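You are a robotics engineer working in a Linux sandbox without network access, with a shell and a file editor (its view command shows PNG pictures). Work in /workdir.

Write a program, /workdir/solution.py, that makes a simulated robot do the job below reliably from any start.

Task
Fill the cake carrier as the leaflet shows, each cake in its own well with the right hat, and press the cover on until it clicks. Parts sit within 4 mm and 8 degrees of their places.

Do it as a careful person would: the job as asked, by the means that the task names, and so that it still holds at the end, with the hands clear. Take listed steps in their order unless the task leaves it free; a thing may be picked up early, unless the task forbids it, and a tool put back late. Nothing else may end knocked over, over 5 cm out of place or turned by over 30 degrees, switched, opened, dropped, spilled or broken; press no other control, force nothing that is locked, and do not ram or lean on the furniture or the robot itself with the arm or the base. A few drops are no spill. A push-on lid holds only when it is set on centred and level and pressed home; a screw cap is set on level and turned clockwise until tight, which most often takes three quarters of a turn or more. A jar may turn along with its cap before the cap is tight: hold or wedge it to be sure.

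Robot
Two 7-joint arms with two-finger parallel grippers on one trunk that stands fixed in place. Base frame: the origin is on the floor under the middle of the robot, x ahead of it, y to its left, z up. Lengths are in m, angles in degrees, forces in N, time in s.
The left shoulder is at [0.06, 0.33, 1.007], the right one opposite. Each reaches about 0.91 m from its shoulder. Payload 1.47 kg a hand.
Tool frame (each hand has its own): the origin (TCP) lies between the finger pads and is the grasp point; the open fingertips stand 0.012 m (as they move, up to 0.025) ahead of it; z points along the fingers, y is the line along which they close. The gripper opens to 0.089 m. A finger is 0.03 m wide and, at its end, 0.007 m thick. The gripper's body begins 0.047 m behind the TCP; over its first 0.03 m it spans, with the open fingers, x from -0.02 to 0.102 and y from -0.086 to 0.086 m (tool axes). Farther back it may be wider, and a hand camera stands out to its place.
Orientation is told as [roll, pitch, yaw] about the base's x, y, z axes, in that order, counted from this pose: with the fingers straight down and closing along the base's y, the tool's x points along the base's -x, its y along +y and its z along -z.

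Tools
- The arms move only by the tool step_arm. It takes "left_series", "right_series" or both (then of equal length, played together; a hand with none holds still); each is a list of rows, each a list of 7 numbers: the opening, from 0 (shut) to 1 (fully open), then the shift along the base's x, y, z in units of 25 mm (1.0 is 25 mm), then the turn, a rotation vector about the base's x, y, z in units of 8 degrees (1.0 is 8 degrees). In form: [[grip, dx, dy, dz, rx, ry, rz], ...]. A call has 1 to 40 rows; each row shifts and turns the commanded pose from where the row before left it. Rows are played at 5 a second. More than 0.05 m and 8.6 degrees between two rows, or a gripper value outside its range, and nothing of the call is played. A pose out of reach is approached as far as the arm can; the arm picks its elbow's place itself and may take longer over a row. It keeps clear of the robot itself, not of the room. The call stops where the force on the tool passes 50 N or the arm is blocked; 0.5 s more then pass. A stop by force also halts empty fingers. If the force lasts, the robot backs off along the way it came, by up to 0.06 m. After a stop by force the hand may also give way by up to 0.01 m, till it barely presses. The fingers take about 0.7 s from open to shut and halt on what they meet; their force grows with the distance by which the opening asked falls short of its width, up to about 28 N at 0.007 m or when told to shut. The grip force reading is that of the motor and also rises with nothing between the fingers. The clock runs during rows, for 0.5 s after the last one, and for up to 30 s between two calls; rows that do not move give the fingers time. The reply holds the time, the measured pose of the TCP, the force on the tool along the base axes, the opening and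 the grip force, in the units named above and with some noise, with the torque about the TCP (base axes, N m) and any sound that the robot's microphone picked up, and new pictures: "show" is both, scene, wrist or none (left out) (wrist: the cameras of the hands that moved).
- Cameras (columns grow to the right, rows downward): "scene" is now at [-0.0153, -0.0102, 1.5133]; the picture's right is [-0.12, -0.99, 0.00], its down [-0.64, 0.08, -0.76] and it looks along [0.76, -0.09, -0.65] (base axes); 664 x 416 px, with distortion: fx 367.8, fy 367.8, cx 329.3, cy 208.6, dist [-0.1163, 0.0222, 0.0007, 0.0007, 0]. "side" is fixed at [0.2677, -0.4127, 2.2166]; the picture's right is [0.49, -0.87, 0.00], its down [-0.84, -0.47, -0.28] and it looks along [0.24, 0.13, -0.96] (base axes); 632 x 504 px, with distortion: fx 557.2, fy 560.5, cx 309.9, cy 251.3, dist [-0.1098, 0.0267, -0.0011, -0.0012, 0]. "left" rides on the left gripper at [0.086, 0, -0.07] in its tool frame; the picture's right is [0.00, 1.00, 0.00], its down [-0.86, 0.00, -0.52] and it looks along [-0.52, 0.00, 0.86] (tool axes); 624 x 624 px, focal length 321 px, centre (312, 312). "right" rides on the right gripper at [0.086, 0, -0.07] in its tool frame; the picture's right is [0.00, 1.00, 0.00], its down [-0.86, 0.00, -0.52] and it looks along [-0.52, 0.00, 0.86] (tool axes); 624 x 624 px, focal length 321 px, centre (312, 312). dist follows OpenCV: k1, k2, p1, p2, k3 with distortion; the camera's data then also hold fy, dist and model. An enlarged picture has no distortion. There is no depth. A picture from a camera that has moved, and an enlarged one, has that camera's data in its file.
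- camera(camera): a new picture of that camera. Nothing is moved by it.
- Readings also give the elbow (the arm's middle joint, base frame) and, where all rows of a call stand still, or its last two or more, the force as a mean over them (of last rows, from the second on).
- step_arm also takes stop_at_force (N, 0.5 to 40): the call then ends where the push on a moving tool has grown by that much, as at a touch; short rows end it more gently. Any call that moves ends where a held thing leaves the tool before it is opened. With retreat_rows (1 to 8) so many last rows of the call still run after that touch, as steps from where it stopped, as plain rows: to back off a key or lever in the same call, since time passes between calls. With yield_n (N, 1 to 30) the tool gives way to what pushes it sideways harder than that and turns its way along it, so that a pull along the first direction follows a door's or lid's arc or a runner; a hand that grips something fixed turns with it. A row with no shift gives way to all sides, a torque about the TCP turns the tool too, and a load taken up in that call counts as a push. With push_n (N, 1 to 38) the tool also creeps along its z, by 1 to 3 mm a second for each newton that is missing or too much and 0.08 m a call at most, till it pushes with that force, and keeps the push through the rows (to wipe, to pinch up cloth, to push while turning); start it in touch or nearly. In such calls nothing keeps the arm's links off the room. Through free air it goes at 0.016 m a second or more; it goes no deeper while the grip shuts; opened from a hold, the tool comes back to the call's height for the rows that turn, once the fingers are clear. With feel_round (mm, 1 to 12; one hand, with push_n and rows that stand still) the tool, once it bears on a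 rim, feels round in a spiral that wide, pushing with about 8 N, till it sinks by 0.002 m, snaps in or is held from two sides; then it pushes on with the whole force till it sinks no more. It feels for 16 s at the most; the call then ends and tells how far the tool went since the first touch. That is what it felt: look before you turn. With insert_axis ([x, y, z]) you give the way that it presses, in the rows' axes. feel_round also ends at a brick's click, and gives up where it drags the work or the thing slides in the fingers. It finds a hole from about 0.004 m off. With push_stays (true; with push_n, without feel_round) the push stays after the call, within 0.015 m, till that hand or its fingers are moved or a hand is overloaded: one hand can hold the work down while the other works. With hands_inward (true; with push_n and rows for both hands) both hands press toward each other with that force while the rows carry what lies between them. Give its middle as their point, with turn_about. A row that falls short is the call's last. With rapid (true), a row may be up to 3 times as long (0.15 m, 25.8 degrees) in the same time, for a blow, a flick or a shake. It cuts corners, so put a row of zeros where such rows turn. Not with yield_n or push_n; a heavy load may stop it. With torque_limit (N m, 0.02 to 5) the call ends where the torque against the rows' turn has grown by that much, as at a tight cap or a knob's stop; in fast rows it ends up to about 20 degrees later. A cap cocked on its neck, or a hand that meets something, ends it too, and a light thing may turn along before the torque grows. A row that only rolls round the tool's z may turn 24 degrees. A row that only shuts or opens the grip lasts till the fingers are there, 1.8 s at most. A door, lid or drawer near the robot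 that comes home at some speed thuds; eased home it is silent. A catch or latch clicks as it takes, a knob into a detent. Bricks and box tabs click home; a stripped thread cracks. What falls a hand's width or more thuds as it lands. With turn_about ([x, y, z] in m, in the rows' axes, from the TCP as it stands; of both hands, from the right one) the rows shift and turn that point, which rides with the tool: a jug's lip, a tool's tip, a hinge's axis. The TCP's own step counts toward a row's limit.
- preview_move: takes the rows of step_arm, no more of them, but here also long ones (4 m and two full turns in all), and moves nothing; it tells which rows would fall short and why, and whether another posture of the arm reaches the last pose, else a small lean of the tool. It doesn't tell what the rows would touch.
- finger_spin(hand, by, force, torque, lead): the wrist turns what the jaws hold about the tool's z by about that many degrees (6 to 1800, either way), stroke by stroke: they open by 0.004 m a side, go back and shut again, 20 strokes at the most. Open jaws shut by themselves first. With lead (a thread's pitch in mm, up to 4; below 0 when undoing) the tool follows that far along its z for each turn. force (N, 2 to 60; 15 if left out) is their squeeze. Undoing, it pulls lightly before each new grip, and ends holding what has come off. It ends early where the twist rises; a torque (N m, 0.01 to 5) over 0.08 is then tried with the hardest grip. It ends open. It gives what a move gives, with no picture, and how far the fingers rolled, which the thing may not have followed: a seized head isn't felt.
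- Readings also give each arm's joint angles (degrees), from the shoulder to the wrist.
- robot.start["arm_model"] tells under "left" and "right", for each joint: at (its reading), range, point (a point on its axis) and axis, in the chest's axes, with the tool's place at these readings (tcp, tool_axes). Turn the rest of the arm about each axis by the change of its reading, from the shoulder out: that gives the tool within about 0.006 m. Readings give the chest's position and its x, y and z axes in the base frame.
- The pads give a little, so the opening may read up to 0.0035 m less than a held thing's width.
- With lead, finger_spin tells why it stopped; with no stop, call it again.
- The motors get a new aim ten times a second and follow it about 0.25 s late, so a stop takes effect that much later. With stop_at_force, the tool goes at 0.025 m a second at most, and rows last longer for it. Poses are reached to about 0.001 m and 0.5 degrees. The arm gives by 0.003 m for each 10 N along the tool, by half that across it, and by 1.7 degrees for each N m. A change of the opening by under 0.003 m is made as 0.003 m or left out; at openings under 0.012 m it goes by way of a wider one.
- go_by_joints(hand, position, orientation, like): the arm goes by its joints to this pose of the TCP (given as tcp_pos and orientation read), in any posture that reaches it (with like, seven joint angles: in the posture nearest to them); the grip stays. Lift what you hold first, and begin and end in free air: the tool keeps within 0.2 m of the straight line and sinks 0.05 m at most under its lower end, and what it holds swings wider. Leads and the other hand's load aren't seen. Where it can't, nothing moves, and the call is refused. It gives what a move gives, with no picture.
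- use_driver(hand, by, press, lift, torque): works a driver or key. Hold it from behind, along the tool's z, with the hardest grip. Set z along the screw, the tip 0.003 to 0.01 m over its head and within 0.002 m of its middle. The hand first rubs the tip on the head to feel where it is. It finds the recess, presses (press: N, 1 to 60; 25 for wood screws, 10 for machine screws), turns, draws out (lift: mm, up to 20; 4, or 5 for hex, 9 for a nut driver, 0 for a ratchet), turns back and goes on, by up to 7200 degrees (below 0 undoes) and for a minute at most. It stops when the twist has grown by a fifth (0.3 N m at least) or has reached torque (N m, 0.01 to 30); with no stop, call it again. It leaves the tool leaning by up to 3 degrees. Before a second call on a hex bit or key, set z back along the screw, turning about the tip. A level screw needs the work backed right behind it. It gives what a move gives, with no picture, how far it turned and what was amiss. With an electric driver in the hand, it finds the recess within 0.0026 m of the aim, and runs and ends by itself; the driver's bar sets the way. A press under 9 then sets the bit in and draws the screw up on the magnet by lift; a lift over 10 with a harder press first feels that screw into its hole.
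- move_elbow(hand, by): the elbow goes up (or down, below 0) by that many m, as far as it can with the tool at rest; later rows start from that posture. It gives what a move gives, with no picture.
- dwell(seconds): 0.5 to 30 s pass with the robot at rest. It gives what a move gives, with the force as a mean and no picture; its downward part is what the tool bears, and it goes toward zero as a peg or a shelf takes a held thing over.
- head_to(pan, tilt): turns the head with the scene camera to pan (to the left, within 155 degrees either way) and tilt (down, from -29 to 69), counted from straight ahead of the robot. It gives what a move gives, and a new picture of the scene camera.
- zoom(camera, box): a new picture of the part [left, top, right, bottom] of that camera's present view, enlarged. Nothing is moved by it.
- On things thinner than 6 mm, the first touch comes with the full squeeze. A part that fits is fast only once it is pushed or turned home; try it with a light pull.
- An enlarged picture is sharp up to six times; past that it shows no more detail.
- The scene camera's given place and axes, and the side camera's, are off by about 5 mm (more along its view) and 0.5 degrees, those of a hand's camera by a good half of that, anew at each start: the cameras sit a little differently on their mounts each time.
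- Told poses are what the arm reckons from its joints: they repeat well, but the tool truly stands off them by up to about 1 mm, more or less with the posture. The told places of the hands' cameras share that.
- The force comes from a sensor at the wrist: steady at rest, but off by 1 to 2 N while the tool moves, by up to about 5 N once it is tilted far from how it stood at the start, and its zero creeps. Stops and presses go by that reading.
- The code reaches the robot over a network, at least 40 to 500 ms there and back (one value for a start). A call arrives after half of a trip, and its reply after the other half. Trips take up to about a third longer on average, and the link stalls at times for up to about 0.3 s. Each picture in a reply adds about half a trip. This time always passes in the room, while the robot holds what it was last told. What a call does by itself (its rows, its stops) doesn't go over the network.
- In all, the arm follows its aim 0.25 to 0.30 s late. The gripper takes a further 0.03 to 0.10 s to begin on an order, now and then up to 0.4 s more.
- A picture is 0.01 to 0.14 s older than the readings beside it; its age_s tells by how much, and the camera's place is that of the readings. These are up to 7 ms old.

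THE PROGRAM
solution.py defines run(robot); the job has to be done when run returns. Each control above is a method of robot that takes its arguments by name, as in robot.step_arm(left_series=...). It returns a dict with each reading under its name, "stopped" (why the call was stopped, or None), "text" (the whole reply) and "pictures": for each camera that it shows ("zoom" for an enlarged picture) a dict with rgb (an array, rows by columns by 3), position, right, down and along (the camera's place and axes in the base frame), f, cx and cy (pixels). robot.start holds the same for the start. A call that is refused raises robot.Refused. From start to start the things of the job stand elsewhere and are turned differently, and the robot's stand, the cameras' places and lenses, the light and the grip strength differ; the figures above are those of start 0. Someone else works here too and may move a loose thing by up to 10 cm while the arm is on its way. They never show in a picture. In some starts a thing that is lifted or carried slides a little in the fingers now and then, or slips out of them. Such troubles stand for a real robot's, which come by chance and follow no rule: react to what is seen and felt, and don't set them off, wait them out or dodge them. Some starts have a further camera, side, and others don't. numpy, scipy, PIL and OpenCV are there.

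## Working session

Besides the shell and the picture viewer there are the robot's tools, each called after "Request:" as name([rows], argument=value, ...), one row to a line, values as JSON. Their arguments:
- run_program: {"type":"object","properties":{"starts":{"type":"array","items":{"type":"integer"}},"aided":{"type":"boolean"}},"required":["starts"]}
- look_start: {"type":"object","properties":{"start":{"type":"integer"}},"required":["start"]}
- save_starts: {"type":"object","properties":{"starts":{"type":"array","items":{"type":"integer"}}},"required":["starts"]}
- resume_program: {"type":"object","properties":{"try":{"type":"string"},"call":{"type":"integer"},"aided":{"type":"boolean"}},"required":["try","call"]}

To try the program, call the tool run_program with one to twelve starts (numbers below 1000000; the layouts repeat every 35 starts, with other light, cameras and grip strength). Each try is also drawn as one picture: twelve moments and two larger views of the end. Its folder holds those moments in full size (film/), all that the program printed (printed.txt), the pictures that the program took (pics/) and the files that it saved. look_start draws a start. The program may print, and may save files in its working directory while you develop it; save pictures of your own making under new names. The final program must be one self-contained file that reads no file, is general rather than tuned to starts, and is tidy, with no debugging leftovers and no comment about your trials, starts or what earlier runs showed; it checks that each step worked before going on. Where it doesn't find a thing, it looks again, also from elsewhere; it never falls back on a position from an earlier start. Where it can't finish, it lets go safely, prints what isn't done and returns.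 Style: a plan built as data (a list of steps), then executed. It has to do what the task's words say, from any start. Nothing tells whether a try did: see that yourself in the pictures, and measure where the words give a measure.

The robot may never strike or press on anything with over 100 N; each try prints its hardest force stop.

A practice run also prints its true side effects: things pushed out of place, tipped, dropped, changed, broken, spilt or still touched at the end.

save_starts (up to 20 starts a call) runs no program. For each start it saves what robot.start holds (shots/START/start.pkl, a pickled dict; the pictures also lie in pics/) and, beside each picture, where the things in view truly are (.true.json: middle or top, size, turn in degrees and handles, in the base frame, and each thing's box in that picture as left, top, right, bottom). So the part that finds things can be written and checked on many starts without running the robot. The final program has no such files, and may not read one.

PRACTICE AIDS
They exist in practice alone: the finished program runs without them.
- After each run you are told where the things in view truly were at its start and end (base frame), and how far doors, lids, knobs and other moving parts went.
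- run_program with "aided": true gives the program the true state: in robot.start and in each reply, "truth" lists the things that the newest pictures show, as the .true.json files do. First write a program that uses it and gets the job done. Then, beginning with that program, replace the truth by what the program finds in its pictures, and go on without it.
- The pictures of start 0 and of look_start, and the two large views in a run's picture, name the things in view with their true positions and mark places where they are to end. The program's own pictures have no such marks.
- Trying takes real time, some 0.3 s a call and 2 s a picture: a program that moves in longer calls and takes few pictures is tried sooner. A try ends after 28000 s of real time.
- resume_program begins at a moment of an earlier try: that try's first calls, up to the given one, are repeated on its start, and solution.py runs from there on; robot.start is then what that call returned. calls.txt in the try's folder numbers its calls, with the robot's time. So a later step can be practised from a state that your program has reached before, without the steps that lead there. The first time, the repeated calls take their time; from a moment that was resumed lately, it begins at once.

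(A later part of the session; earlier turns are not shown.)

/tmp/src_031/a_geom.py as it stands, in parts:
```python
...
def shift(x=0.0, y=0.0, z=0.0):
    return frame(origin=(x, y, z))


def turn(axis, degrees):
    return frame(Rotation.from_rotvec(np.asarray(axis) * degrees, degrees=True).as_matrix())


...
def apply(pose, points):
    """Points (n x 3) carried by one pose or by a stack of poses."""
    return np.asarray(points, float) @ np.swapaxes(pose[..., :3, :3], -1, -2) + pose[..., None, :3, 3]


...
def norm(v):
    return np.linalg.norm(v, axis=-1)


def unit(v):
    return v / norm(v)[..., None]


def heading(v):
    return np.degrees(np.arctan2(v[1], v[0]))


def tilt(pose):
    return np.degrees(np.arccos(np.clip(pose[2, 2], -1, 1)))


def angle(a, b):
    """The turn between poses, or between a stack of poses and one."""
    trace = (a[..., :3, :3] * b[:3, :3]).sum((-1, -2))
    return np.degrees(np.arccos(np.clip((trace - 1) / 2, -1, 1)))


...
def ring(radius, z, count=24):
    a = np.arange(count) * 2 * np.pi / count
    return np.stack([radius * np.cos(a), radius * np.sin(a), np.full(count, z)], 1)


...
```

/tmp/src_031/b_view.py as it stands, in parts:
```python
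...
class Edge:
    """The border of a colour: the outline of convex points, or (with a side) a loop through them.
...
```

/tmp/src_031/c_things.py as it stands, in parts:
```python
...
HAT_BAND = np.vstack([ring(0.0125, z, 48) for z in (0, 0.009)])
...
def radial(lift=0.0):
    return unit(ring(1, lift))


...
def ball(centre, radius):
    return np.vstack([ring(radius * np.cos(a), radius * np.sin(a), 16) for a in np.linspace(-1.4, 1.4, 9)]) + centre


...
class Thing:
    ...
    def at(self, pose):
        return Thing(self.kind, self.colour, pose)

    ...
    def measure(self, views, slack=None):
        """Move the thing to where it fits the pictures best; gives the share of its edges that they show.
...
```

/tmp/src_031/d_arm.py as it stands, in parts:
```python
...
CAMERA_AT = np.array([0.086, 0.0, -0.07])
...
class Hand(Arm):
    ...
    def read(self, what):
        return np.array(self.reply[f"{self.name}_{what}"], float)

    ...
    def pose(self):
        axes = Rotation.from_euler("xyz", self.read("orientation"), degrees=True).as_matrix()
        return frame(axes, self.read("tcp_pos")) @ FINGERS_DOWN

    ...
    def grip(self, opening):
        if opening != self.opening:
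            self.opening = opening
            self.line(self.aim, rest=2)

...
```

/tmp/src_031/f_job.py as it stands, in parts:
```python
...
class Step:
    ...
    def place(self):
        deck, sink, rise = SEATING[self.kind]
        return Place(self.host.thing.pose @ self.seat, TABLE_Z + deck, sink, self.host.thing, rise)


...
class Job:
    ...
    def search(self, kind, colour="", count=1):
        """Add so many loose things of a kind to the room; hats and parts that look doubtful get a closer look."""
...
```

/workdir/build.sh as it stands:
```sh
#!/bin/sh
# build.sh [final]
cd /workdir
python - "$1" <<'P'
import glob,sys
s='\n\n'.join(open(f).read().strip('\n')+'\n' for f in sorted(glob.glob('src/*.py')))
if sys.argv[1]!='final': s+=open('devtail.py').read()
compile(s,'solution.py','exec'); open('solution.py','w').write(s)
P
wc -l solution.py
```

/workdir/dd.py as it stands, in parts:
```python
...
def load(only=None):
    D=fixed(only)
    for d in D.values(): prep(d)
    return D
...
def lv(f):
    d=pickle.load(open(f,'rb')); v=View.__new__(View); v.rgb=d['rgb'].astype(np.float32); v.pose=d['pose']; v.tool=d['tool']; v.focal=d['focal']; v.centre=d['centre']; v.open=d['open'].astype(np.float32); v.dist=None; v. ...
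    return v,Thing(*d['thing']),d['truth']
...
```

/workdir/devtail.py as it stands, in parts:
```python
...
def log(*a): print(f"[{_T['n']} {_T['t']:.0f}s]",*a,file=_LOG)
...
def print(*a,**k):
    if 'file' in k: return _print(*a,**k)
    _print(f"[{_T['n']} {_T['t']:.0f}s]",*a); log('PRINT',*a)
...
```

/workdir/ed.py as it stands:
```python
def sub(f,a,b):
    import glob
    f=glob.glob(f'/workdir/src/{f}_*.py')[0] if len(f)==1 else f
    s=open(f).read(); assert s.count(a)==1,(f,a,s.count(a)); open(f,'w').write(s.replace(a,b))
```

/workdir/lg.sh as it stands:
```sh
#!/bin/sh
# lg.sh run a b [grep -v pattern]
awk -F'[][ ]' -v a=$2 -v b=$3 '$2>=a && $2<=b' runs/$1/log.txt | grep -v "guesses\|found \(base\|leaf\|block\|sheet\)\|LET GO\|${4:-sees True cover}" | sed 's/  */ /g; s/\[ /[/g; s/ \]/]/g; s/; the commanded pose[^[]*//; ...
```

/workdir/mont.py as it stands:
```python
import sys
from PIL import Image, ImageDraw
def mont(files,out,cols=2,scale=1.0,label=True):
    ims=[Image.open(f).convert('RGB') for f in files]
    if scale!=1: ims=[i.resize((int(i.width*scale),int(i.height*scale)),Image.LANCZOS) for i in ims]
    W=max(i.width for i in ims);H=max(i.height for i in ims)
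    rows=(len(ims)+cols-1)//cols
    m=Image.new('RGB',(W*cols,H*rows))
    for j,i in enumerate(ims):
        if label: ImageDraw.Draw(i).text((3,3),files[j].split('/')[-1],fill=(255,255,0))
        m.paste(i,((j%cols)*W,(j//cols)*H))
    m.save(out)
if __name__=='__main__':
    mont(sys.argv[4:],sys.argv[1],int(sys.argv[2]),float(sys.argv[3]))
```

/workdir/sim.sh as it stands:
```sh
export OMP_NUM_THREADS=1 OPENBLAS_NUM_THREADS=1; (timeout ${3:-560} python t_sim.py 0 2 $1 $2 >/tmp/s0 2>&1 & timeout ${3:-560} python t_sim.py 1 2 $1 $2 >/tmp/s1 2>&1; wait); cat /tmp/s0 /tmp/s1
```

```bash
cd /workdir && ./lg.sh 031_start12 690 815 'guesses|found (leaf|block|sheet|base|cover)|sees True (cover|base|insert|.*cake)' | grep -v "sees True \(pink\|blue\)" | cut -c1-190
```

```text
[695] hold True blue hat q1.00 at [0.645 0.069 0.892] tilt 1 err [0.3 0.2 -0.4] ttilt 1 shift [-0.2 -0.1 1.6] [-0.4 0.1 -0.1] w 0.0235 16.5
[697] sees True lemon cake q0.80 at [0.644 0.07 0.767] tilt 0 err [0.8 -0.5 -0.] ttilt 0
[700] lower short 0.6 xy [0.3 0.2] ang 0.4 F [-0.2 0.1 0.1] w 0.0235
[706] sees True cover q0.81 at [0.823 -0.361 0.811] tilt 0 err [0.8 -2.8 0.1] ttilt 0 dyaw -0.1
[706] DO green hat
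[706] transfer green hat [0.881 0.074 0.753] 5.7 left lean 105 w0.003 cost 3.6 tool-tilt 39 via [0.537 -0.013 0.754]
[712] sees False green hat q0.00 at [0.886 0.083 0.751] tilt 102 err [1.3 0.2 0.7] ttilt 103
[712] PRINT the green hat is not where it was
[715] SURVEY
[724] found cover q0.79 at [0.824 -0.361 0.811] tilt 0 err [1.9 -2.7 -0.] ttilt 0 dyaw -0.2
[724] REVIEW
[727] sees True base q0.98 at [0.691 -0. 0.751] tilt 0 err [1. -0.4 -0.] ttilt 0 dyaw -0.1
[727] sees True insert q0.99 at [0.692 -0.001 0.765] tilt 0 err [0.8 -1.3 -0.1] ttilt 0 dyaw -0.1
[727] sees True lemon cake q1.00 at [0.743 -0.073 0.768] tilt 0 err [1.7 -1.1 0.7] ttilt 0
[727] sees True red velvet cake q0.97 at [0.733 0.003 0.767] tilt 1 err [1.3 -0.6 0.4] ttilt 0
[727] sees True chocolate cake q0.97 at [0.662 -0.082 0.767] tilt 0 err [1.8 -1.4 -0.2] ttilt 0
[727] sees True chocolate cake q0.98 at [0.723 0.079 0.767] tilt 0 err [1.4 0.4 0.] ttilt 0
[727] sees True red velvet cake q1.00 at [0.653 -0.006 0.766] tilt 0 err [0.8 -0.9 -0.5] ttilt 0
[727] sees True lemon cake q1.00 at [0.644 0.07 0.767] tilt 0 err [0.9 -0.6 -0.2] ttilt 0
[727] sees True green hat q0.91 at [0.733 0.003 0.809] tilt 0 err [0.1 -0.8 2.6] ttilt 0
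[731] closer green hat [0.879 0.074 0.753] 1 ['green hat q0.88 at [0.886 0.083 0.751] tilt 103 err [1.3 -0.3 0.6] ttilt 103']
[731] found green hat q0.88 at [0.886 0.083 0.751] tilt 103 err [1.3 -0.3 0.6] ttilt 103
[734] closer pink hat [0.563 -0.134 0.753] 1 ['pink hat q0.89 at [0.572 -0.13 0.751] tilt 102 err [1.1 -0.8 -0.3] ttilt 104']
[734] found pink hat q0.89 at [0.572 -0.13 0.751] tilt 102 err [1.1 -0.8 -0.3] ttilt 104
[734] DO green hat
[734] transfer green hat [0.881 0.073 0.753] 5.8 left lean 92 w0.003 cost 3.8 tool-tilt 41 via [0.537 -0.013 0.754]
[739] sees False green hat q0.00 at [0.886 0.083 0.751] tilt 103 err [1.3 -0.3 0.6] ttilt 103
[739] PRINT the green hat is not where it was
[742] SURVEY
[750] POSTURE OFF right [-32. -1. 47. 105. -4. 49. 10.] [45. 0. -44. 0. -1. -0. 1.]
[751] found cover q0.84 at [0.824 -0.361 0.811] tilt 0 err [1.5 -2.9 -0.] ttilt 0 dyaw -0.1
[751] REVIEW
[754] sees True base q0.98 at [0.691 -0. 0.751] tilt 0 err [0.8 -0.3 0.] ttilt 0 dyaw -0.1
[754] sees True insert q1.00 at [0.692 -0.001 0.765] tilt 0 err [0.6 -1.2 -0.1] ttilt 0 dyaw -0.1
[754] sees True lemon cake q1.00 at [0.742 -0.073 0.768] tilt 0 err [1.5 -1.1 0.8] ttilt 0
[754] sees True red velvet cake q0.98 at [0.733 0.003 0.768] tilt 1 err [1.2 -0.5 0.5] ttilt 0
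[754] sees True chocolate cake q0.98 at [0.662 -0.082 0.767] tilt 0 err [1.5 -1.3 -0.1] ttilt 0
[754] sees True chocolate cake q0.97 at [0.723 0.08 0.767] tilt 0 err [1.2 0.6 0.1] ttilt 0
[754] sees True red velvet cake q1.00 at [0.653 -0.006 0.767] tilt 0 err [0.6 -0.9 -0.3] ttilt 0
[754] sees True lemon cake q1.00 at [0.644 0.071 0.767] tilt 0 err [0.6 -0.4 -0.1] ttilt 0
[754] sees True green hat q0.93 at [0.733 0.003 0.809] tilt 0 err [-0.2 -0.8 3.] ttilt 0
[758] closer green hat [0.88 0.073 0.753] 1 ['green hat q0.89 at [0.886 0.083 0.751] tilt 102 err [1.3 0. 0.7] ttilt 103']
[758] found green hat q0.89 at [0.886 0.083 0.751] tilt 102 err [1.3 0. 0.7] ttilt 103
[761] closer pink hat [0.563 -0.134 0.753] 1 ['pink hat q0.88 at [0.572 -0.13 0.751] tilt 103 err [0.9 -0.8 -0.3] ttilt 104']
[761] found pink hat q0.88 at [0.572 -0.13 0.751] tilt 103 err [0.9 -0.8 -0.3] ttilt 104
[761] DO green hat
[761] transfer green hat [0.881 0.074 0.753] 5.9 left lean 105 w0.003 cost 4.0 tool-tilt 39 via [0.537 -0.013 0.754]
[766] sees False green hat q0.00 at [0.886 0.083 0.751] tilt 102 err [1.3 0. 0.7] ttilt 103
[766] PRINT the green hat is not where it was
[769] SURVEY
[778] found cover q0.78 at [0.824 -0.361 0.811] tilt 0 err [2.1 -2.7 0.] ttilt 0 dyaw -0.1
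[778] REVIEW
[781] sees True base q0.98 at [0.691 -0.001 0.751] tilt 0 err [1. -0.6 -0.] ttilt 0 dyaw -0.1
[781] sees True insert q0.99 at [0.692 -0.002 0.765] tilt 0 err [0.8 -1.6 -0.1] ttilt 0 dyaw -0.1
[781] sees True lemon cake q1.00 at [0.743 -0.073 0.768] tilt 0 err [1.6 -1.3 0.7] ttilt 0
[781] sees True red velvet cake q0.97 at [0.733 0.003 0.767] tilt 1 err [1.3 -0.8 0.3] ttilt 0
[781] sees True chocolate cake q0.97 at [0.662 -0.083 0.767] tilt 0 err [1.7 -1.6 -0.2] ttilt 0
[781] sees True chocolate cake q1.00 at [0.723 0.079 0.767] tilt 0 err [1.4 0.2 0.] ttilt 0
[781] sees True red velvet cake q1.00 at [0.653 -0.006 0.767] tilt 0 err [0.8 -1.1 -0.5] ttilt 0
[781] sees True lemon cake q1.00 at [0.644 0.07 0.767] tilt 0 err [0.8 -0.8 -0.2] ttilt 0
[781] sees True green hat q0.92 at [0.733 0.003 0.809] tilt 0 err [0. -1. 2.8] ttilt 0
[785] closer green hat [0.882 0.072 0.753] 1 ['green hat q0.89 at [0.887 0.083 0.751] tilt 102 err [1.7 0.1 0.7] ttilt 103']
[785] found green hat q0.89 at [0.887 0.083 0.751] tilt 102 err [1.7 0.1 0.7] ttilt 103
[788] closer pink hat [0.563 -0.134 0.753] 1 ['pink hat q0.89 at [0.572 -0.13 0.751] tilt 103 err [1.1 -0.7 -0.3] ttilt 104']
[788] found pink hat q0.89 at [0.572 -0.13 0.751] tilt 103 err [1.1 -0.7 -0.3] ttilt 104
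[788] DO green hat
[788] transfer green hat [0.882 0.074 0.753] 6.0 left lean 92 w0.003 cost 3.9 tool-tilt 41 via [0.537 -0.013 0.754]
[793] sees True green hat q0.91 at [0.886 0.084 0.75] tilt 104 err [1. 1.3 0.5] ttilt 103
[797] lower short 0.1 xy [0.4 0.] ang 0.1 F [0. 0. 0.2] w 0.0116
[803] hold True green hat q1.00 at [0.53 -0. 0.83] tilt 101 err [-0.5 1. 0.3] ttilt 102 shift [-0.2 0. -0.4] [-0.3 1.8 0.2] w 0.0024 24.3
[806] lower short 0.3 xy [0.2 -0.5] ang 0.2 F [-0.1 -0.2 0.2] w 0.0024
[808] transfer green hat [0.535 -0.009 0.753] 0.8 right lean 66 w0.024 cost 0.5 tool-tilt 37 
[814] sees True green hat q0.91 at [0.53 -0.002 0.75] tilt 105 err [0.5 -0. -0.7] ttilt 104
```

```bash
cd /workdir && sed -n 548,552p runs/031_start7/calls.txt | cut -c1-250; python mont.py pics/m.png 4 0.5 runs/031_start12/v/07{12,39,66}_MISS_green_hat.jpg runs/031_start12/v/0793_sees_green_hat.jpg runs/031_start7/v/0553_hold_choc*.jpg runs/031_start7/v/0603_sees_choc*.jpg runs/031_start7/v/0646_sees_choc*.jpg runs/031_start7/v/0663_sees_choc*.jpg; grep -h "hold True .*cake" runs/03[01]_start*/log.txt | awk '{print $(NF-1), $NF}' | sort -k2 -n | awk '{a[NR]=$0} END{for(i=1;i<=NR;i+=6) printf "%s | ", a[i]; print ""; for(i=NR-6;i<=NR;i++) printf "%s | ", a[i]}'; ./lg.sh 031_start7 780 875 | cut -c1-150 | grep -v "sees True \(lemon\|red\|blue\|green\|pink\)"
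```

```text
548 1199.7 s step_arm
549 1202.5 s step_arm
550 1205.2 s step_arm
551 1208.4 s go_by_joints
552 1210.5 s step_arm
0.044 1.6 | 0.0439 2.2 | 0.0445 2.6 | 0.0444 2.8 | 0.0445 3.0 | 0.0441 3.1 | 0.0447 3.1 | 0.0445 3.2 | 0.0443 3.3 | 0.0448 3.3 | 0.0447 3.4 | 0.0441 3.5 | 0.0445 3.5 | 0.0441 3.6 | 0.0445 3.6 | 0.0448 3.6 | 0.044 3.7 | 0.0445 3.7 | 0.0448 3.7 | 0.0443 3.8 | 0.0448 3.8 | 0.0444 3.9 | 0.0448 3.9 | 0.0448 4.0 | 0.0445 4.1 | 0.0448 4.1 | 0.0446 4.2 | 0.0441 4.3 | 0.0449 4.4 | 0.0443 4.6 | 0.0446 4.6 | 0.044 4.8 | 0.0447 4.9 | 0.0443 5.5 | 
0.0447 4.9 | 0.0439 5.0 | 0.0443 5.0 | 0.0443 5.0 | 0.0447 5.0 | 0.0444 5.1 | 0.0443 5.5 | [781] sees True base q0.93 at [0.674 0.037 0.751] tilt 0 err [-0.1 -0.1 -0.1] ttilt 0 dyaw 0.0
[781] INJECT DROP cover [0.03, -0.04, 0]
[782] MOVED clear carrier cover [0.674, 0.036, 0.93] [0.704, -0.003, 0.93]
[783] MOVED clear carrier cover [0.704, -0.003, 0.93] [0.711, -0.024, 0.848]
[787] NOT HOLDING 0.0 22.4
[787] PRINT the cover slipped out of the fingers
[789] NOT HOLDING 0.0 22.7
[791] NOT HOLDING 0.0 22.7
[791] release w 0.0
[795] SURVEY
[811] closer cover [0.919 0.014 0.796] 2 []
[818] closer cover [0.675 0.036 0.915] 2 ['cover q0.79 at [0.711 -0.025 0.846] tilt 35 err [0.3 -0.5 -1.8] ttilt 35 dyaw 0.0']
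[818] found cover q0.79 at [0.711 -0.025 0.846] tilt 35 err [0.3 -0.5 -1.8] ttilt 35 dyaw 0.0
[818] SET ASIDE cover
[818] transfer cover [0.707 -0.017 0.834] 3.2 right lean 30 w0.016 cost 1.9 tool-tilt 44 via [0.82 -0.306 0.74]
[825] lower short -1.0 xy [-0.4 0.1] ang 0.4 F [0.2 -0.4 -0.5] w 0.046
[827] MOVED clear carrier cover [0.711, -0.025, 0.848] [0.711, -0.025, 0.963]
[828] MOVED clear carrier cover [0.711, -0.025, 0.963] [0.808, -0.181, 0.915]
[829] MOVED clear carrier cover [0.808, -0.181, 0.915] [0.819, -0.305, 0.893]
[831] hold True cover q0.98 at [0.82 -0.306 0.893] tilt 1 err [1. 0.1 0.3] ttilt 0 dyaw -0.1 shift [1.2 -0.4 -2.4] [0.4 -0.2 0.2] w 0.0161 27.4
[833] MOVED clear carrier cover [0.82, -0.304, 0.891] [0.82, -0.305, 0.84]
[834] MOVED clear carrier cover [0.82, -0.305, 0.84] [0.819, -0.306, 0.812]
[834] lower short 1.2 xy [-0.5 -0.6] ang 0.1 F [0.1 -0.5 1.] w 0.0161
[834] release w 0.0161
[836] SURVEY
[846] found cover q0.83 at [0.818 -0.305 0.811] tilt 0 err [-0.7 -0.3 -0.1] ttilt 0 dyaw 0.1
[846] REVIEW
[849] sees True base q0.95 at [0.674 0.037 0.751] tilt 0 err [-0.2 -0.2 -0.1] ttilt 0 dyaw -0.0
[849] sees True insert q1.00 at [0.675 0.036 0.765] tilt 0 err [0.7 -0.7 -0.2] ttilt 0 dyaw -0.1
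[849] sees True chocolate cake q0.98 at [0.761 0.032 0.767] tilt 0 err [1. -0.7 -0.4] ttilt 0
[849] sees True chocolate cake q0.54 at [0.589 0.039 0.767] tilt 0 err [0.1 -1.2 -0.2] ttilt 0
[849] REVIEW
[852] sees True base q0.98 at [0.674 0.037 0.751] tilt 0 err [-0.2 0.1 -0.1] ttilt 0 dyaw -0.0
[852] sees True insert q0.90 at [0.675 0.037 0.765] tilt 0 err [0.6 -0.3 -0.2] ttilt 0 dyaw -0.1
[852] sees True chocolate cake q1.00 at [0.761 0.033 0.767] tilt 0 err [1.1 -0.4 -0.5] ttilt 0
[852] sees True chocolate cake q0.57 at [0.589 0.04 0.766] tilt 0 err [-0. -0.3 -0.5] ttilt 0
[852] DO cover
[852] transfer cover [0.818 -0.305 0.796] 1.2 right lean 15 w0.016 cost 0.7 tool-tilt 15 
[859] lower short 0.3 xy [-0.1 -0.2] ang 0.5 F [-0.1 0. 0.1] w 0.0464
[861] MOVED clear carrier cover [0.819, -0.305, 0.811] [0.819, -0.305, 0.891]
[862] MOVED clear carrier cover [0.819, -0.305, 0.891] [0.771, -0.171, 0.924]
[863] MOVED clear carrier cover [0.771, -0.171, 0.924] [0.673, 0.038, 0.93]
[865] hold True cover q0.98 at [0.676 0.037 0.93] tilt 2 err [2. -0.2 0.2] ttilt 1 dyaw -0.1 shift [1. 0.3 -0.9] [-0.2 -1.7 0.] w 0.0161 28.4
[867] sees True base q0.93 at [0.674 0.037 0.751] tilt 0 err [-0.2 0.2 -0.2] ttilt 0 dyaw -0.1
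[869] MOVED clear carrier cover [0.673, 0.037, 0.929] [0.673, 0.037, 0.844]
[870] MOVED clear carrier cover [0.673, 0.037, 0.844] [0.673, 0.037, 0.817]
[870] lower short 3.5 xy [0.2 0.5] ang 0.5 F [0.3 0.3 3.2] w 0.0161
[871] ! step_arm stopped in row 17 (right hand): force['heard: snap'] [[-1.0, -0.3, -1.1], [-2.0, -0.8, 0.3]]
[871] release w 0.0161
[875] PRINT The carrier is filled and its cover has clicked home.
```

View /workdir/pics/m.png

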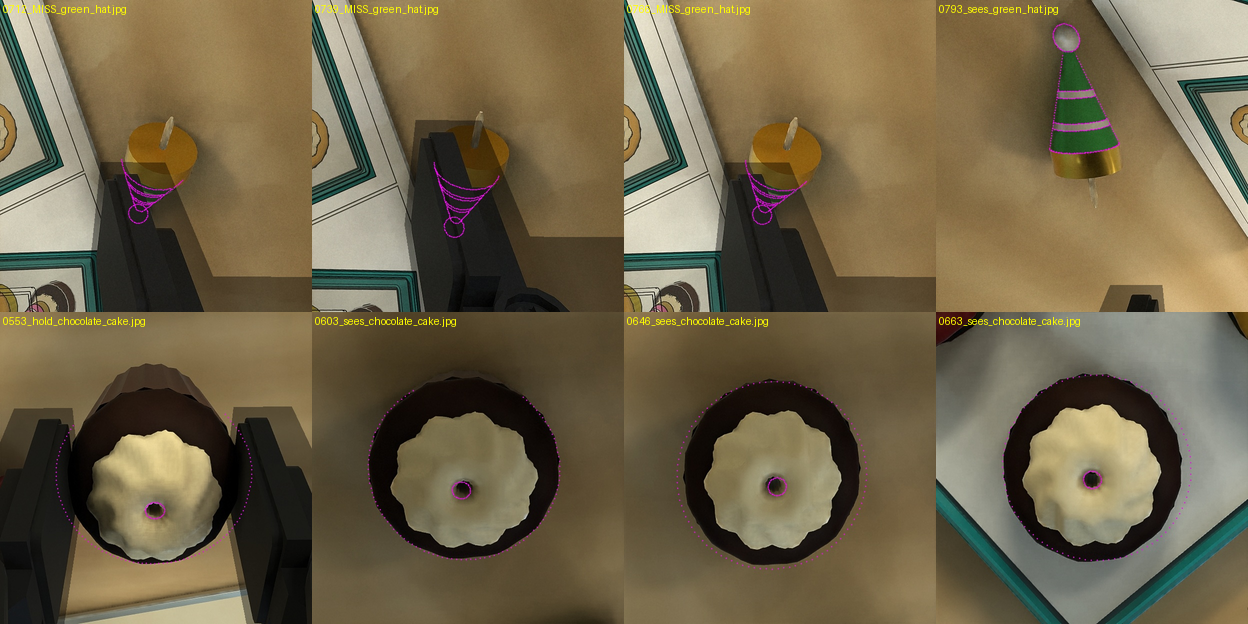

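```bash
cd /workdir && python -c "
import json,glob
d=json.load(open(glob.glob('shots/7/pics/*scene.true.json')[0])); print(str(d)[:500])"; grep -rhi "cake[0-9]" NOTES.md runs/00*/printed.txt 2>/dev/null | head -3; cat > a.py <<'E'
from dd import *
import glob,re
R=[]
for run in glob.glob('runs/03[01]_start*'):
    L=open(run+'/log.txt').read()
    for m in re.finditer(r'\[(\d+) \d+s\]   sees (\w+) (\w+) hat q([\d.]+).*tilt (\d+) err \[(.*?)\]',L):
        if int(m[5])<30: continue
        f=glob.glob(f'{run}/v/{int(m[1]):04d}_*_{m[3]}_hat.pkl')
        if not f: continue
        d=pickle.load(open(f[0],'rb')); p=d['thing'][2]; s=unit(p[:3,3]-d['pose'][:3,3])@p[:3,2]
        R.append((s,float(m[4]),norm(np.array(m[6].split(),float))))
R=np.array(sorted(R))
for a in np.arange(-1,1,.1):
    k=(R[:,0]>=a)&(R[:,0]<a+.1)
    if k.any(): print(f'{a:.1f} n{k.sum()} q min {R[k,1].min():.2f} med {np.median(R[k,1]):.2f} err med {np.median(R[k,2]):.1f} max {R[k,2].max():.1f}')
E
python a.py; ./lg.sh 031_start2 345 600 'sees True \(cover\|base\|insert\|.*cake\)' | cut -c1-140 | grep -v "lower short -\?[01]\.\|hold True"
```

```text
{'time_s': 0.0, 'things': [{'name': 'teal carrier base', 'centre': [0.673, 0.038, 0.751], 'size': [0.252, 0.18, 0.022], 'yaw': 25.0, 'tilt': 0, 'foot_top_z': [0.74, 0.762], 'box': [267, 153, 367, 241]}, {'name': 'white six well insert', 'centre': [0.744, 0.359, 0.761], 'size': [0.228, 0.156, 0.042], 'yaw': -87.0, 'tilt': 0, 'foot_top_z': [0.74, 0.782], 'box': [153, 153, 241, 200]}, {'name': 'lemon bite cake', 'centre': [0.585, 0.352, 0.767], 'size': [0.051, 0.051, 0.046], 'yaw': -78.0, 'tilt': 0
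-0.9 n5 q min 0.90 med 0.94 err med 1.2 max 1.7
-0.8 n2 q min 0.94 med 0.95 err med 0.4 max 0.5
-0.7 n116 q min 0.87 med 0.93 err med 1.2 max 3.8
-0.6 n3 q min 0.14 med 0.89 err med 1.3 max 8.9
-0.4 n3 q min 0.85 med 0.87 err med 1.0 max 1.6
-0.3 n28 q min 0.81 med 0.91 err med 0.9 max 1.8
-0.2 n7 q min 0.84 med 0.87 err med 0.8 max 1.3
-0.1 n8 q min 0.81 med 0.92 err med 0.8 max 1.4
-0.0 n5 q min 0.29 med 0.88 err med 1.5 max 4.7
0.2 n2 q min 0.41 med 0.65 err med 5.7 max 9.8
0.4 n2 q min 0.36 med 0.60 err med 6.9 max 13.1
0.5 n9 q min 0.74 med 0.82 err med 0.8 max 2.6
0.6 n12 q min 0.00 med 0.78 err med 1.2 max 5.0
0.7 n11 q min 0.00 med 0.76 err med 0.9 max 8.1
0.8 n10 q min 0.00 med 0.49 err med 9.9 max 13.1
0.9 n5 q min 0.00 med 0.61 err med 9.3 max 15.9
[345] NOT HOLDING 0.018 0.0
[345] PRINT the blue hat slipped out of the fingers
[347] NOT HOLDING 0.018 0.0
[349] NOT HOLDING 0.018 0.1
[354] SURVEY
[363] found cover q0.82 at [0.674 -0.525 0.811] tilt 0 err [-0.7 2.7 -0.] ttilt 0 dyaw -0.2
[363] REVIEW
[369] closer blue hat [0.49 -0.557 0.753] 1 ['blue hat q0.84 at [0.501 -0.561 0.751] tilt 102 err [0.1 1.4 0.7] ttilt 103']
[376] closer blue hat [0.624 -0.204 0.759] 2 ['blue hat q0.75 at [0.616 -0.212 0.766] tilt 103 err [-0.2 0.8 -3.5] ttilt 103']
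[376] found blue hat q0.84 at [0.501 -0.561 0.751] tilt 102 err [0.1 1.4 0.7] ttilt 103
[376] found blue hat q0.75 at [0.616 -0.212 0.766] tilt 103 err [-0.2 0.8 -3.5] ttilt 103
[379] closer pink hat [0.406 -0.319 0.753] 1 ['pink hat q0.81 at [0.41 -0.33 0.751] tilt 103 err [-0.3 1. -0.4] ttilt 104']
[382] closer pink hat [0.503 -0.347 0.753] 1 ['pink hat q0.79 at [0.496 -0.355 0.751] tilt 103 err [-0.6 1.8 -0.4] ttilt 104']
[382] found pink hat q0.81 at [0.41 -0.33 0.751] tilt 103 err [-0.3 1. -0.4] ttilt 104
[382] found pink hat q0.79 at [0.496 -0.355 0.751] tilt 103 err [-0.6 1.8 -0.4] ttilt 104
[385] closer green hat [0.377 -0.438 0.753] 1 ['green hat q0.83 at [0.387 -0.432 0.751] tilt 103 err [0.3 0.9 -0.4] ttilt 104']
[390] closer green hat [0.758 -0.35 0.753] 1 ['green hat q0.85 at [0.77 -0.35 0.751] tilt 103 err [0. 1.2 0.7] ttilt 103']
[390] found green hat q0.83 at [0.387 -0.432 0.751] tilt 103 err [0.3 0.9 -0.4] ttilt 104
[390] found green hat q0.85 at [0.77 -0.35 0.751] tilt 103 err [0. 1.2 0.7] ttilt 103
[390] DIG OUT blue hat
[390] transfer blue hat [0.622 -0.203 0.769] inf NONE 
[390] transfer chocolate cake [0.651 -0.236 0.769] 2.5 right lean 10 w0.045 cost 0.7 tool-tilt 10 via [0.636 -0.025 0.74]
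[390] SET ASIDE chocolate cake
[390] transfer chocolate cake [0.651 -0.236 0.769] 2.6 right lean 10 w0.045 cost 0.7 tool-tilt 10 via [0.684 0.051 0.74]
[407] transfer blue hat [0.622 -0.203 0.769] inf NONE 
[407] transfer red velvet cake [0.574 -0.224 0.769] 2.9 right lean 25 w0.045 cost 1.4 tool-tilt 25 via [0.716 -0.032 0.74]
[407] SET ASIDE red velvet cake
[407] transfer red velvet cake [0.574 -0.224 0.769] 2.8 right lean 25 w0.045 cost 1.4 tool-tilt 25 via [0.84 -0.406 0.74]
[422] ! step_arm stopped in row 21 (right hand): force[] [[0.0, 0.7, -0.1], [0.4, -0.2, 0.9]]
[424] transfer blue hat [0.622 -0.203 0.769] inf NONE 
[424] transfer lemon cake [0.664 -0.156 0.769] 2.7 right lean 10 w0.045 cost 1.1 tool-tilt 10 via [0.672 -0.068 0.74]
[424] SET ASIDE lemon cake
[424] transfer lemon cake [0.664 -0.156 0.769] 2.9 right lean 10 w0.045 cost 1.1 tool-tilt 10 via [0.651 0.135 0.74]
[442] transfer blue hat [0.622 -0.203 0.769] 4.8 right lean 105 w0.003 cost 3.3 tool-tilt 10 via [0.636 -0.025 0.754]
[442] SET ASIDE blue hat
[442] transfer blue hat [0.622 -0.203 0.769] 4.8 right lean 105 w0.003 cost 3.3 tool-tilt 10 via [0.518 -0.415 0.754]
[447] sees True blue hat q0.61 at [0.612 -0.214 0.764] tilt 121 err [-3.6 -1.8 -7.3] ttilt 104
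[448] transfer blue hat [0.618 -0.206 0.769] 4.9 right lean 120 w0.003 cost 3.5 tool-tilt 1 via [0.518 -0.415 0.754]
[452] sees True blue hat q0.49 at [0.612 -0.213 0.763] tilt 124 err [-3.5 -1.4 -8.4] ttilt 104
[456] ! step_arm stopped in row 16 (right hand): force[] [[-0.2, 0.2, -0.3], [0.1, 0.0, 1.1]]
[456] lower short 12.0 xy [0.6 0.4] ang 0.5 F [0.1 0. 1.1] w 0.0122
[457] transfer blue hat [0.619 -0.207 0.769] 4.9 right lean 105 w0.003 cost 3.7 tool-tilt 21 via [0.518 -0.415 0.754]
[461] sees True blue hat q0.41 at [0.611 -0.215 0.763] tilt 121 err [-3.5 -3. -6.7] ttilt 103
[465] ! step_arm stopped in row 17 (right hand): force[] [[-0.3, 0.5, -0.3], [0.8, 0.8, -0.3]]
[465] lower short 9.3 xy [0.4 0.3] ang 0.3 F [0.8 0.8 -0.3] w 0.0122
[466] transfer blue hat [0.617 -0.207 0.769] 5.4 right lean 120 w0.003 cost 4.5 tool-tilt 1 via [0.518 -0.415 0.754]
[470] sees True blue hat q0.49 at [0.61 -0.215 0.763] tilt 124 err [-3.1 -1.4 -7.3] ttilt 103
[474] ! step_arm stopped in row 15 (right hand): force[] [[-0.3, 0.4, -0.5], [-0.4, 0.3, 1.2]]
[474] lower short 13.1 xy [0.8 -0.3] ang 0.1 F [-0.4 0.3 1.2] w 0.0122
[475] transfer blue hat [0.615 -0.208 0.769] 5.9 right lean 120 w0.003 cost 5.3 tool-tilt 34 via [0.518 -0.415 0.754]
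[479] sees True blue hat q0.41 at [0.608 -0.214 0.761] tilt 125 err [-3.6 0.5 -9.1] ttilt 103
[483] ! step_arm stopped in row 19 (right hand): force[] [[-0.3, 0.3, -0.6], [-1.4, 0.9, 1.2]]
[483] lower short 8.6 xy [0.1 0.] ang 0.2 F [-1.4 0.9 1.2] w 0.0122
[484] PRINT there is no way to take the blue hat
[487] SURVEY
[496] found cover q0.79 at [0.675 -0.526 0.811] tilt 0 err [0.1 2.5 -0.1] ttilt 0 dyaw -0.2
[496] REVIEW
[499] found chocolate cake q0.93 at [0.682 0.052 0.765] tilt 3 err [-1. 1.3 1.8] ttilt 0
[499] found lemon cake q0.89 at [0.65 0.136 0.764] tilt 3 err [-1.6 2.1 1.4] ttilt 0
[502] closer red velvet cake [0.841 -0.404 0.766] 1 ['red velvet cake q0.94 at [0.84 -0.405 0.765] tilt 4 err [-0.5 1.5 1.6] ttilt 0']
[502] found red velvet cake q0.94 at [0.84 -0.405 0.765] tilt 4 err [-0.5 1.5 1.6] ttilt 0
[505] closer blue hat [0.49 -0.558 0.753] 1 ['blue hat q0.85 at [0.501 -0.561 0.751] tilt 103 err [0.4 1. 0.7] ttilt 103']
[512] closer blue hat [0.619 -0.206 0.758] 2 ['blue hat q0.82 at [0.611 -0.214 0.766] tilt 102 err [0.4 0.6 -4.4] ttilt 103']
[512] found blue hat q0.85 at [0.501 -0.561 0.751] tilt 103 err [0.4 1. 0.7] ttilt 103
[512] found blue hat q0.82 at [0.611 -0.214 0.766] tilt 102 err [0.4 0.6 -4.4] ttilt 103
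[515] closer pink hat [0.406 -0.319 0.753] 1 ['pink hat q0.83 at [0.41 -0.33 0.751] tilt 103 err [-0.4 1.1 -0.4] ttilt 104']
[518] closer pink hat [0.503 -0.347 0.753] 1 ['pink hat q0.80 at [0.497 -0.356 0.751] tilt 103 err [-0.2 1.4 -0.4] ttilt 104']
[518] found pink hat q0.83 at [0.41 -0.33 0.751] tilt 103 err [-0.4 1.1 -0.4] ttilt 104
[518] found pink hat q0.80 at [0.497 -0.356 0.751] tilt 103 err [-0.2 1.4 -0.4] ttilt 104
[521] closer green hat [0.377 -0.438 0.753] 1 ['green hat q0.83 at [0.387 -0.432 0.751] tilt 103 err [0. 1. -0.4] ttilt 104']
[526] closer green hat [0.759 -0.35 0.753] 1 ['green hat q0.86 at [0.77 -0.35 0.751] tilt 103 err [0.1 1.3 0.6] ttilt 103']
[526] found green hat q0.83 at [0.387 -0.432 0.751] tilt 103 err [0. 1. -0.4] ttilt 104
[526] found green hat q0.86 at [0.77 -0.35 0.751] tilt 103 err [0.1 1.3 0.6] ttilt 103
[526] DIG OUT blue hat
[526] transfer blue hat [0.618 -0.206 0.768] 5.2 right lean 92 w0.003 cost 4.1 tool-tilt 14 via [0.636 -0.025 0.754]
[526] SET ASIDE blue hat
[526] transfer blue hat [0.618 -0.206 0.768] 5.2 right lean 92 w0.003 cost 4.1 tool-tilt 14 via [0.518 -0.415 0.754]
[531] sees True blue hat q0.89 at [0.611 -0.215 0.771] tilt 103 err [-0.2 0.2 1.1] ttilt 103
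[538] NOT HOLDING 0.0 21.9
[540] PRINT the grip on the blue hat missed
[542] SURVEY
[547] POSTURE OFF left [48. 4. 8. 110. -51. 46. 80.] [-10. 0. 10. -0. -0. 1. 0.]
[551] found cover q0.82 at [0.674 -0.525 0.811] tilt 0 err [-0.7 2.7 -0.] ttilt 0 dyaw -0.2
[551] REVIEW
[554] found chocolate cake q1.00 at [0.682 0.052 0.764] tilt 4 err [-1.1 0.7 1.4] ttilt 0
[554] found lemon cake q0.83 at [0.651 0.136 0.764] tilt 2 err [-1.1 1.8 1.1] ttilt 0
[557] closer red velvet cake [0.84 -0.405 0.768] 1 ['red velvet cake q0.93 at [0.84 -0.405 0.765] tilt 5 err [-0.6 1.6 2.3] ttilt 0']
[557] found red velvet cake q0.93 at [0.84 -0.405 0.765] tilt 5 err [-0.6 1.6 2.3] ttilt 0
[560] closer blue hat [0.49 -0.557 0.753] 1 ['blue hat q0.84 at [0.501 -0.561 0.751] tilt 102 err [0.3 1.4 0.7] ttilt 103']
[567] closer blue hat [0.618 -0.208 0.759] 2 ['blue hat q0.78 at [0.611 -0.217 0.769] tilt 103 err [-0.3 1.3 -1.2] ttilt 103']
[567] found blue hat q0.84 at [0.501 -0.561 0.751] tilt 102 err [0.3 1.4 0.7] ttilt 103
[567] found blue hat q0.78 at [0.611 -0.217 0.769] tilt 103 err [-0.3 1.3 -1.2] ttilt 103
[570] closer pink hat [0.408 -0.32 0.753] 1 ['pink hat q0.83 at [0.41 -0.33 0.75] tilt 104 err [-0.5 1.2 -0.5] ttilt 104']
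[573] closer pink hat [0.503 -0.347 0.753] 1 ['pink hat q0.81 at [0.496 -0.356 0.751] tilt 103 err [-0.7 1.5 -0.4] ttilt 104']
[573] found pink hat q0.83 at [0.41 -0.33 0.75] tilt 104 err [-0.5 1.2 -0.5] ttilt 104
[573] found pink hat q0.81 at [0.496 -0.356 0.751] tilt 103 err [-0.7 1.5 -0.4] ttilt 104
[576] closer green hat [0.377 -0.438 0.753] 1 ['green hat q0.83 at [0.387 -0.432 0.751] tilt 103 err [0.1 0.8 -0.4] ttilt 104']
[581] closer green hat [0.759 -0.35 0.753] 1 ['green hat q0.85 at [0.77 -0.35 0.751] tilt 103 err [-0.1 1.3 0.6] ttilt 103']
[581] found green hat q0.83 at [0.387 -0.432 0.751] tilt 103 err [0.1 0.8 -0.4] ttilt 104
[581] found green hat q0.85 at [0.77 -0.35 0.751] tilt 103 err [-0.1 1.3 0.6] ttilt 103
[581] DIG OUT blue hat
[581] transfer blue hat [0.616 -0.207 0.771] 5.1 right lean 110 w0.015 cost 4.2 tool-tilt 7 via [0.605 -0.343 0.754]
[581] SET ASIDE blue hat
[581] transfer blue hat [0.616 -0.207 0.771] 5.3 right lean 110 w0.015 cost 4.3 tool-tilt 7 via [0.721 -0.394 0.754]
[586] sees True blue hat q0.85 at [0.611 -0.218 0.771] tilt 103 err [-0.4 0.3 0.9] ttilt 103
[600] DO chocolate cake
[600] transfer chocolate cake [0.682 0.052 0.766] 1.8 left lean 25 w0.045 cost 0.5 tool-tilt 21 
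```

```bash
cd /workdir && grep -n "def lv" -A8 dd.py; cat > a.py <<'E'
from dd import *
import glob,re
C=[]
for run in glob.glob('runs/03[01]_start*')+glob.glob('runs/02[4-9]_start*'):
    for f in glob.glob(run+'/v/*_hat.pkl'):
        if not re.search('_(sees|MISS|closer)_',f): continue
        d=pickle.load(open(f,'rb')); p=d['thing'][2]; s=unit(p[:3,3]-d['pose'][:3,3])@p[:3,2]
        if s>0 and tilt(p)>40: C.append((s,f))
C.sort(); pickle.dump(C,open('/tmp/C.pkl','wb')); print(len(C))
E
python a.py; cat > b.py <<'E'
from dd import *
C=pickle.load(open('/tmp/C.pkl','rb')); C=[c for i,c in enumerate(C) if c[0]>.55 or i%3==0]
R=[]; G=np.random.default_rng(0)
for s,f in C:
    v,th,T=lv(f); c=apply(th.pose,[[0,0,.016]])[0]
    T=[t for t in T if 'hat pick' in t['name'] and th.colour in t['name']]
    if not T: continue
    t=min(T,key=lambda t:norm(c-t['centre']))
    if norm(c-t['centre'])>.02: continue
    p=shift(*(t['centre']+G.normal(0,.001,3)))@turn(Z,heading(th.pose[:,2])+G.normal(0,2))@turn(Y,t['tilt'])@shift(z=-.016)
    row=[s]
    for extra in ([],[Edge('lemon',HAT_BAND,np.tile(-3*Z,(96,1)))]):
        h=th.at(p); h.shape.edges+=extra; q=h.measure([v]); row+=[q,norm(apply(h.pose,[[0,0,.016]])[0]-t['centre'])*1000,abs(tilt(h.pose)-t['tilt'])]
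    R.append(row)
R=np.array(R)
for a in np.arange(0,1,.1):
    k=(R[:,0]>=a)&(R[:,0]<a+.1)
    if k.any(): print(f'{a:.1f} n{k.sum()}',*[f'| q {R[k,i].min():.2f} {np.median(R[k,i]):.2f} err {np.median(R[k,i+1]):.1f} {R[k,i+1].max():.1f} tilt {np.median(R[k,i+2]):.1f} {R[k,i+2].max():.1f}' for i in (1,4)])
E
python b.py
```

```text
48:def lv(f):
49-    d=pickle.load(open(f,'rb')); v=View.__new__(View); v.rgb=d['rgb'].astype(np.float32); v.pose=d['pose']; v.tool=d['tool']; v.focal=d['focal']; v.centre=d['centre']; v.open=d['open'].astype(np.float32); v.dist=None; v.maps={}
50-    return v,Thing(*d['thing']),d['truth']
51-class FakeRobot:
52-    class Refused(Exception): pass
53-    def __init__(s,start): s.start=start
54-def state(f):
55-    d=pickle.load(open(f,'rb')); st=d['start'] or pickle.load(open(sorted(glob.glob(os.path.dirname(f)+'/*insert.pkl'))[0],'rb'))['start']
56-    job=Job(FakeRobot(st)); job.room.table=d['table']; job.room.things=[Thing(*t) for t in d['things']]; job.room.found={'cover','leaflet'}; job.base=next(t for t in job.room.things if t.kind=='base')
624
0.0 n47 | q 0.75 0.88 err 1.0 2.0 tilt 0.5 1.3 | q 0.83 0.93 err 1.7 7.8 tilt 4.3 5.7
0.1 n50 | q 0.77 0.87 err 0.9 1.9 tilt 0.4 1.4 | q 0.00 0.88 err 1.5 14.2 tilt 3.9 6.5
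0.2 n34 | q 0.77 0.86 err 1.2 2.2 tilt 0.4 1.0 | q 0.84 0.88 err 1.1 2.1 tilt 0.3 0.9
0.3 n55 | q 0.73 0.84 err 1.2 1.7 tilt 0.4 1.0 | q 0.80 0.87 err 1.1 1.5 tilt 0.3 0.9
0.4 n1 | q 0.84 0.84 err 0.7 0.7 tilt 0.5 0.5 | q 0.86 0.86 err 0.7 0.7 tilt 0.6 0.6
0.5 n6 | q 0.74 0.82 err 1.0 2.5 tilt 0.7 0.8 | q 0.73 0.85 err 1.0 1.4 tilt 0.4 0.6
0.6 n19 | q 0.00 0.80 err 1.0 2.6 tilt 0.3 0.8 | q 0.50 0.83 err 0.9 1.8 tilt 0.3 2.8
0.7 n14 | q 0.00 0.63 err 1.1 4.0 tilt 0.4 16.2 | q 0.69 0.82 err 0.9 1.9 tilt 0.4 0.8
0.8 n11 | q 0.36 0.74 err 1.6 4.4 tilt 0.3 11.6 | q 0.67 0.75 err 1.6 3.2 tilt 0.3 2.0
0.9 n5 | q 0.35 0.52 err 2.6 3.7 tilt 6.0 16.3 | q 0.38 0.70 err 1.6 9.4 tilt 0.4 4.3
```

```bash
cd /workdir && cat > a.py <<'E'
from ed import sub
sub('b','''    With normals, only the stretches whose surface faces the camera count.
''','''    With normals, only the stretches count whose surface faces the camera by more than the least cosine.
''')
sub('b','''    normals: np.ndarray = None
    side: int = 0
''','''    side: int = 0
    normals: np.ndarray = None
    least: float = 0.1
''')
sub('b',"facing[a] + facing[b] > (0.2 if self.side else -0.3)","facing[a] + facing[b] > 2 * self.least")
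sub('c','well, radial() * way, 1)','well, 1, radial() * way)')
sub('c','ring(0.0023, 0.0431), np.tile(0.16 * Z, (24, 1)), 1)','ring(0.0023, 0.0431), 1, Z, 0.625)')
sub('c','Edge(colour, body, np.outer(body[:, 2] == 0, -Z))','Edge(colour, body, 0, np.outer(body[:, 2] == 0, -Z), -0.15)')
sub('c','z), flank, -side)','z), -side, flank)')
sub('c','''Edge(colour, cone, np.vstack([flank, flank])), Edge("white", ball(Z * 0.0439, 0.0041))]''','''Edge(colour, cone, 0, np.vstack([flank, flank]), -0.15), Edge("white", ball(Z * 0.0439, 0.0041)),
              Edge("gold", HAT_BAND, 0, -Z, 0.4)]''')
sub('c','+ hole, None, 1)','+ hole, 1)')
sub('b','''    "pink": (''','''    "gold": ((0.0, 0.65), (-9, -0.68), (60, 999), 0.12),
    "pink": (''')
sub('e','''        costs += 4 * max(-hand.side * place.pose[1, 3] - 0.12, 0)
''','''        costs += 4 * max(-hand.side * place.pose[1, 3] - 0.12, 0)
        sights = unit(place.pose[:3, 3] - apply(poses, [CAMERA_AT])[:, 0] - Z * place.rise)
        costs += 8 * np.maximum(sights @ place.pose[:3, 2] - 0.75, 0) * (not placing)
''')
sub('e','(0.1 + 0.2 * (angle(one.grip.pose, old.grip.pose) < 3))','(0.1 + 0.3 * np.exp(-angle(one.grip.pose, old.grip.pose) / 20))')
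E
python a.py; ./build.sh; sed -i "s/for extra in .*/for extra in ([],[]):/" b.py; python b.py | cut -c1-60; sh sim.sh 0 1 | grep -v " ok "
```

```text
2018 solution.py
0.0 n47 | q 0.75 0.88 err 1.0 2.0 tilt 0.5 1.3 | q 0.75 0.88
0.1 n50 | q 0.77 0.87 err 0.9 1.9 tilt 0.4 1.4 | q 0.77 0.87
0.2 n34 | q 0.77 0.86 err 1.2 2.2 tilt 0.4 1.0 | q 0.77 0.86
0.3 n55 | q 0.74 0.84 err 1.2 1.7 tilt 0.4 1.0 | q 0.74 0.84
0.4 n1 | q 0.86 0.86 err 0.7 0.7 tilt 0.6 0.6 | q 0.86 0.86 
0.5 n6 | q 0.73 0.85 err 1.0 1.4 tilt 0.4 0.6 | q 0.73 0.85 
0.6 n19 | q 0.50 0.83 err 0.9 1.8 tilt 0.3 2.8 | q 0.50 0.83
0.7 n14 | q 0.69 0.82 err 0.9 1.9 tilt 0.4 0.8 | q 0.69 0.82
0.8 n11 | q 0.67 0.75 err 1.6 2.2 tilt 0.4 2.7 | q 0.67 0.75
0.9 n5 | q 0.38 0.70 err 1.4 9.4 tilt 0.4 4.3 | q 0.38 0.70 
```

```bash
cd /workdir && grep -H "sees .* cake q0.[0-5]\|closer .*cake q0.[0-6]\|hold .* cake q0.[0-5]" runs/02[4-9]_start*/log.txt runs/03*_start*/log.txt | grep -v "sees False" | sed 's/runs.//; s/.log.txt//; s/  */ /g; s/ [0-9]*s\]/]/' | awk -F: '{c[$1]++; if(c[$1]<=4) print}' | cut -c1-150 | head -60
```

```text
024_start11:[18] closer red velvet cake [0.547 0.194 0.77 ] ['red velvet cake q0.97 at [0.547 0.194 0.768] tilt 3 err [-0.4 1.2 1. ] ttilt 0', 'red ve
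024_start11:[23] closer red velvet cake [0.526 0.43 0.775] ['red velvet cake q0.97 at [0.527 0.429 0.766] tilt 7 err [0.1 0.5 0.8] ttilt 7', 'red velv
024_start14:[19] closer red velvet cake [0.583 0.138 0.768] ['red velvet cake q0.97 at [0.584 0.138 0.766] tilt 2 err [ 0.6 -0.1 -0.8] ttilt 0', 'red 
024_start15:[20] closer red velvet cake [0.528 0.264 0.775] ['red velvet cake q0.97 at [0.53 0.264 0.767] tilt 4 err [ 0.6 -0.6 0.1] ttilt 0', 'red ve
024_start15:[23] closer red velvet cake [0.528 0.063 0.768] ['red velvet cake q0.97 at [0.528 0.064 0.767] tilt 3 err [ 0.4 0.2 -0.1] ttilt 0', 'red v
024_start18:[194] closer red velvet cake [0.28 0.504 0.763] ['red velvet cake q0.79 at [0.282 0.504 0.768] tilt 78 err [-0.4 2.6 4.6] ttilt 81', 'red 
024_start18:[219] sees True red velvet cake q0.35 at [0.282 0.502 0.761] tilt 87 err [-0.3 1. -1.5] ttilt 81
024_start8:[85] hold True chocolate cake q0.57 at [ 0.654 -0.23 0.845] tilt 0 err [ 0.3 -1.9 0.6] ttilt 1 shift [-1. 0.2 2. ] [ 0.1 -0.5 -0.6] w 0.044
024_start8:[513] sees True chocolate cake q0.36 at [ 0.547 -0.099 0.767] tilt 0 err [ 1.3 -1.8 0. ] ttilt 0
025_start12:[293] sees True red velvet cake q0.57 at [0.731 0.002 0.767] tilt 0 err [ 1.4 -0.8 -0.1] ttilt 0
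030_start1:[218] hold True chocolate cake q0.56 at [ 0.653 -0.013 0.845] tilt 1 err [-0.5 1.2 -0. ] ttilt 1 shift [0.2 0. 1.4] [-0.3 -0.5 -0.3] w 0.04
030_start12:[234] sees True chocolate cake q0.38 at [0.727 0.077 0.767] tilt 0 err [ 5.6 -1.7 -1. ] ttilt 81
030_start12:[237] closer chocolate cake [0.72 0.078 0.769] 1 ['chocolate cake q0.65 at [0.733 0.084 0.764] tilt 54 err [11.6 4.8 -4.1] ttilt 81']
030_start12:[307] sees True lemon cake q0.36 at [ 0.74 -0.072 0.767] tilt 0 err [-0. -5.9 -7.1] ttilt 53
030_start12:[307] sees True chocolate cake q0.40 at [0.727 0.077 0.767] tilt 0 err [ 5.6 -1.7 -1. ] ttilt 81
030_start4:[200] sees True lemon cake q0.45 at [ 0.582 -0.103 0.767] tilt 0 err [-2.7 0.5 -6.8] ttilt 29
030_start6:[395] hold True red velvet cake q0.56 at [0.502 0.212 0.842] tilt 2 err [-0.8 0.7 -0.7] ttilt 1 shift [ 0.8 0. -1.4] [-0.1 1.6 0.1] w 0.043
030_start6:[957] sees True red velvet cake q0.59 at [ 0.587 -0.177 0.767] tilt 0 err [ 0.7 -0.7 0.1] ttilt 0
030_start7:[69] hold True chocolate cake q0.51 at [0.761 0.032 0.842] tilt 8 err [ 0.5 0.2 -5.7] ttilt 2 shift [-1.8 0. 3.9] [-0.5 7.2 0.1] w 0.0444 4
030_start7:[228] closer red velvet cake [0.596 0.161 0.764] 1 ['red velvet cake q0.57 at [0.599 0.175 0.752] tilt 47 err [ 3. 11.3 -11.9] ttilt 81']
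030_start7:[268] closer red velvet cake [0.596 0.161 0.764] 1 ['red velvet cake q0.56 at [0.593 0.173 0.767] tilt 52 err [-2.5 8.6 3.4] ttilt 81']
030_start7:[316] closer red velvet cake [0.596 0.161 0.764] 1 ['red velvet cake q0.57 at [0.596 0.164 0.759] tilt 97 err [ 0.2 0.3 -4.7] ttilt 81']
031_start12:[323] sees True chocolate cake q0.54 at [0.718 0.08 0.768] tilt 81 err [-1.6 0. -0.3] ttilt 81
031_start4:[204] sees True lemon cake q0.38 at [ 0.584 -0.105 0.767] tilt 0 err [-2.8 -0. -7.7] ttilt 34
031_start7:[646] sees True chocolate cake q0.46 at [0.782 0.335 0.764] tilt 4 err [-0.9 0.6 1.4] ttilt 0
031_start7:[706] sees True chocolate cake q0.54 at [0.59 0.04 0.767] tilt 0 err [ 0.2 0.5 -0.1] ttilt 0
031_start7:[752] sees True lemon cake q0.57 at [ 0.624 -0.032 0.767] tilt 0 err [ 0.2 -0.3 -0. ] ttilt 0
031_start7:[766] sees True chocolate cake q0.55 at [0.59 0.038 0.767] tilt 0 err [-0.1 -1.7 -0.2] ttilt 0
```

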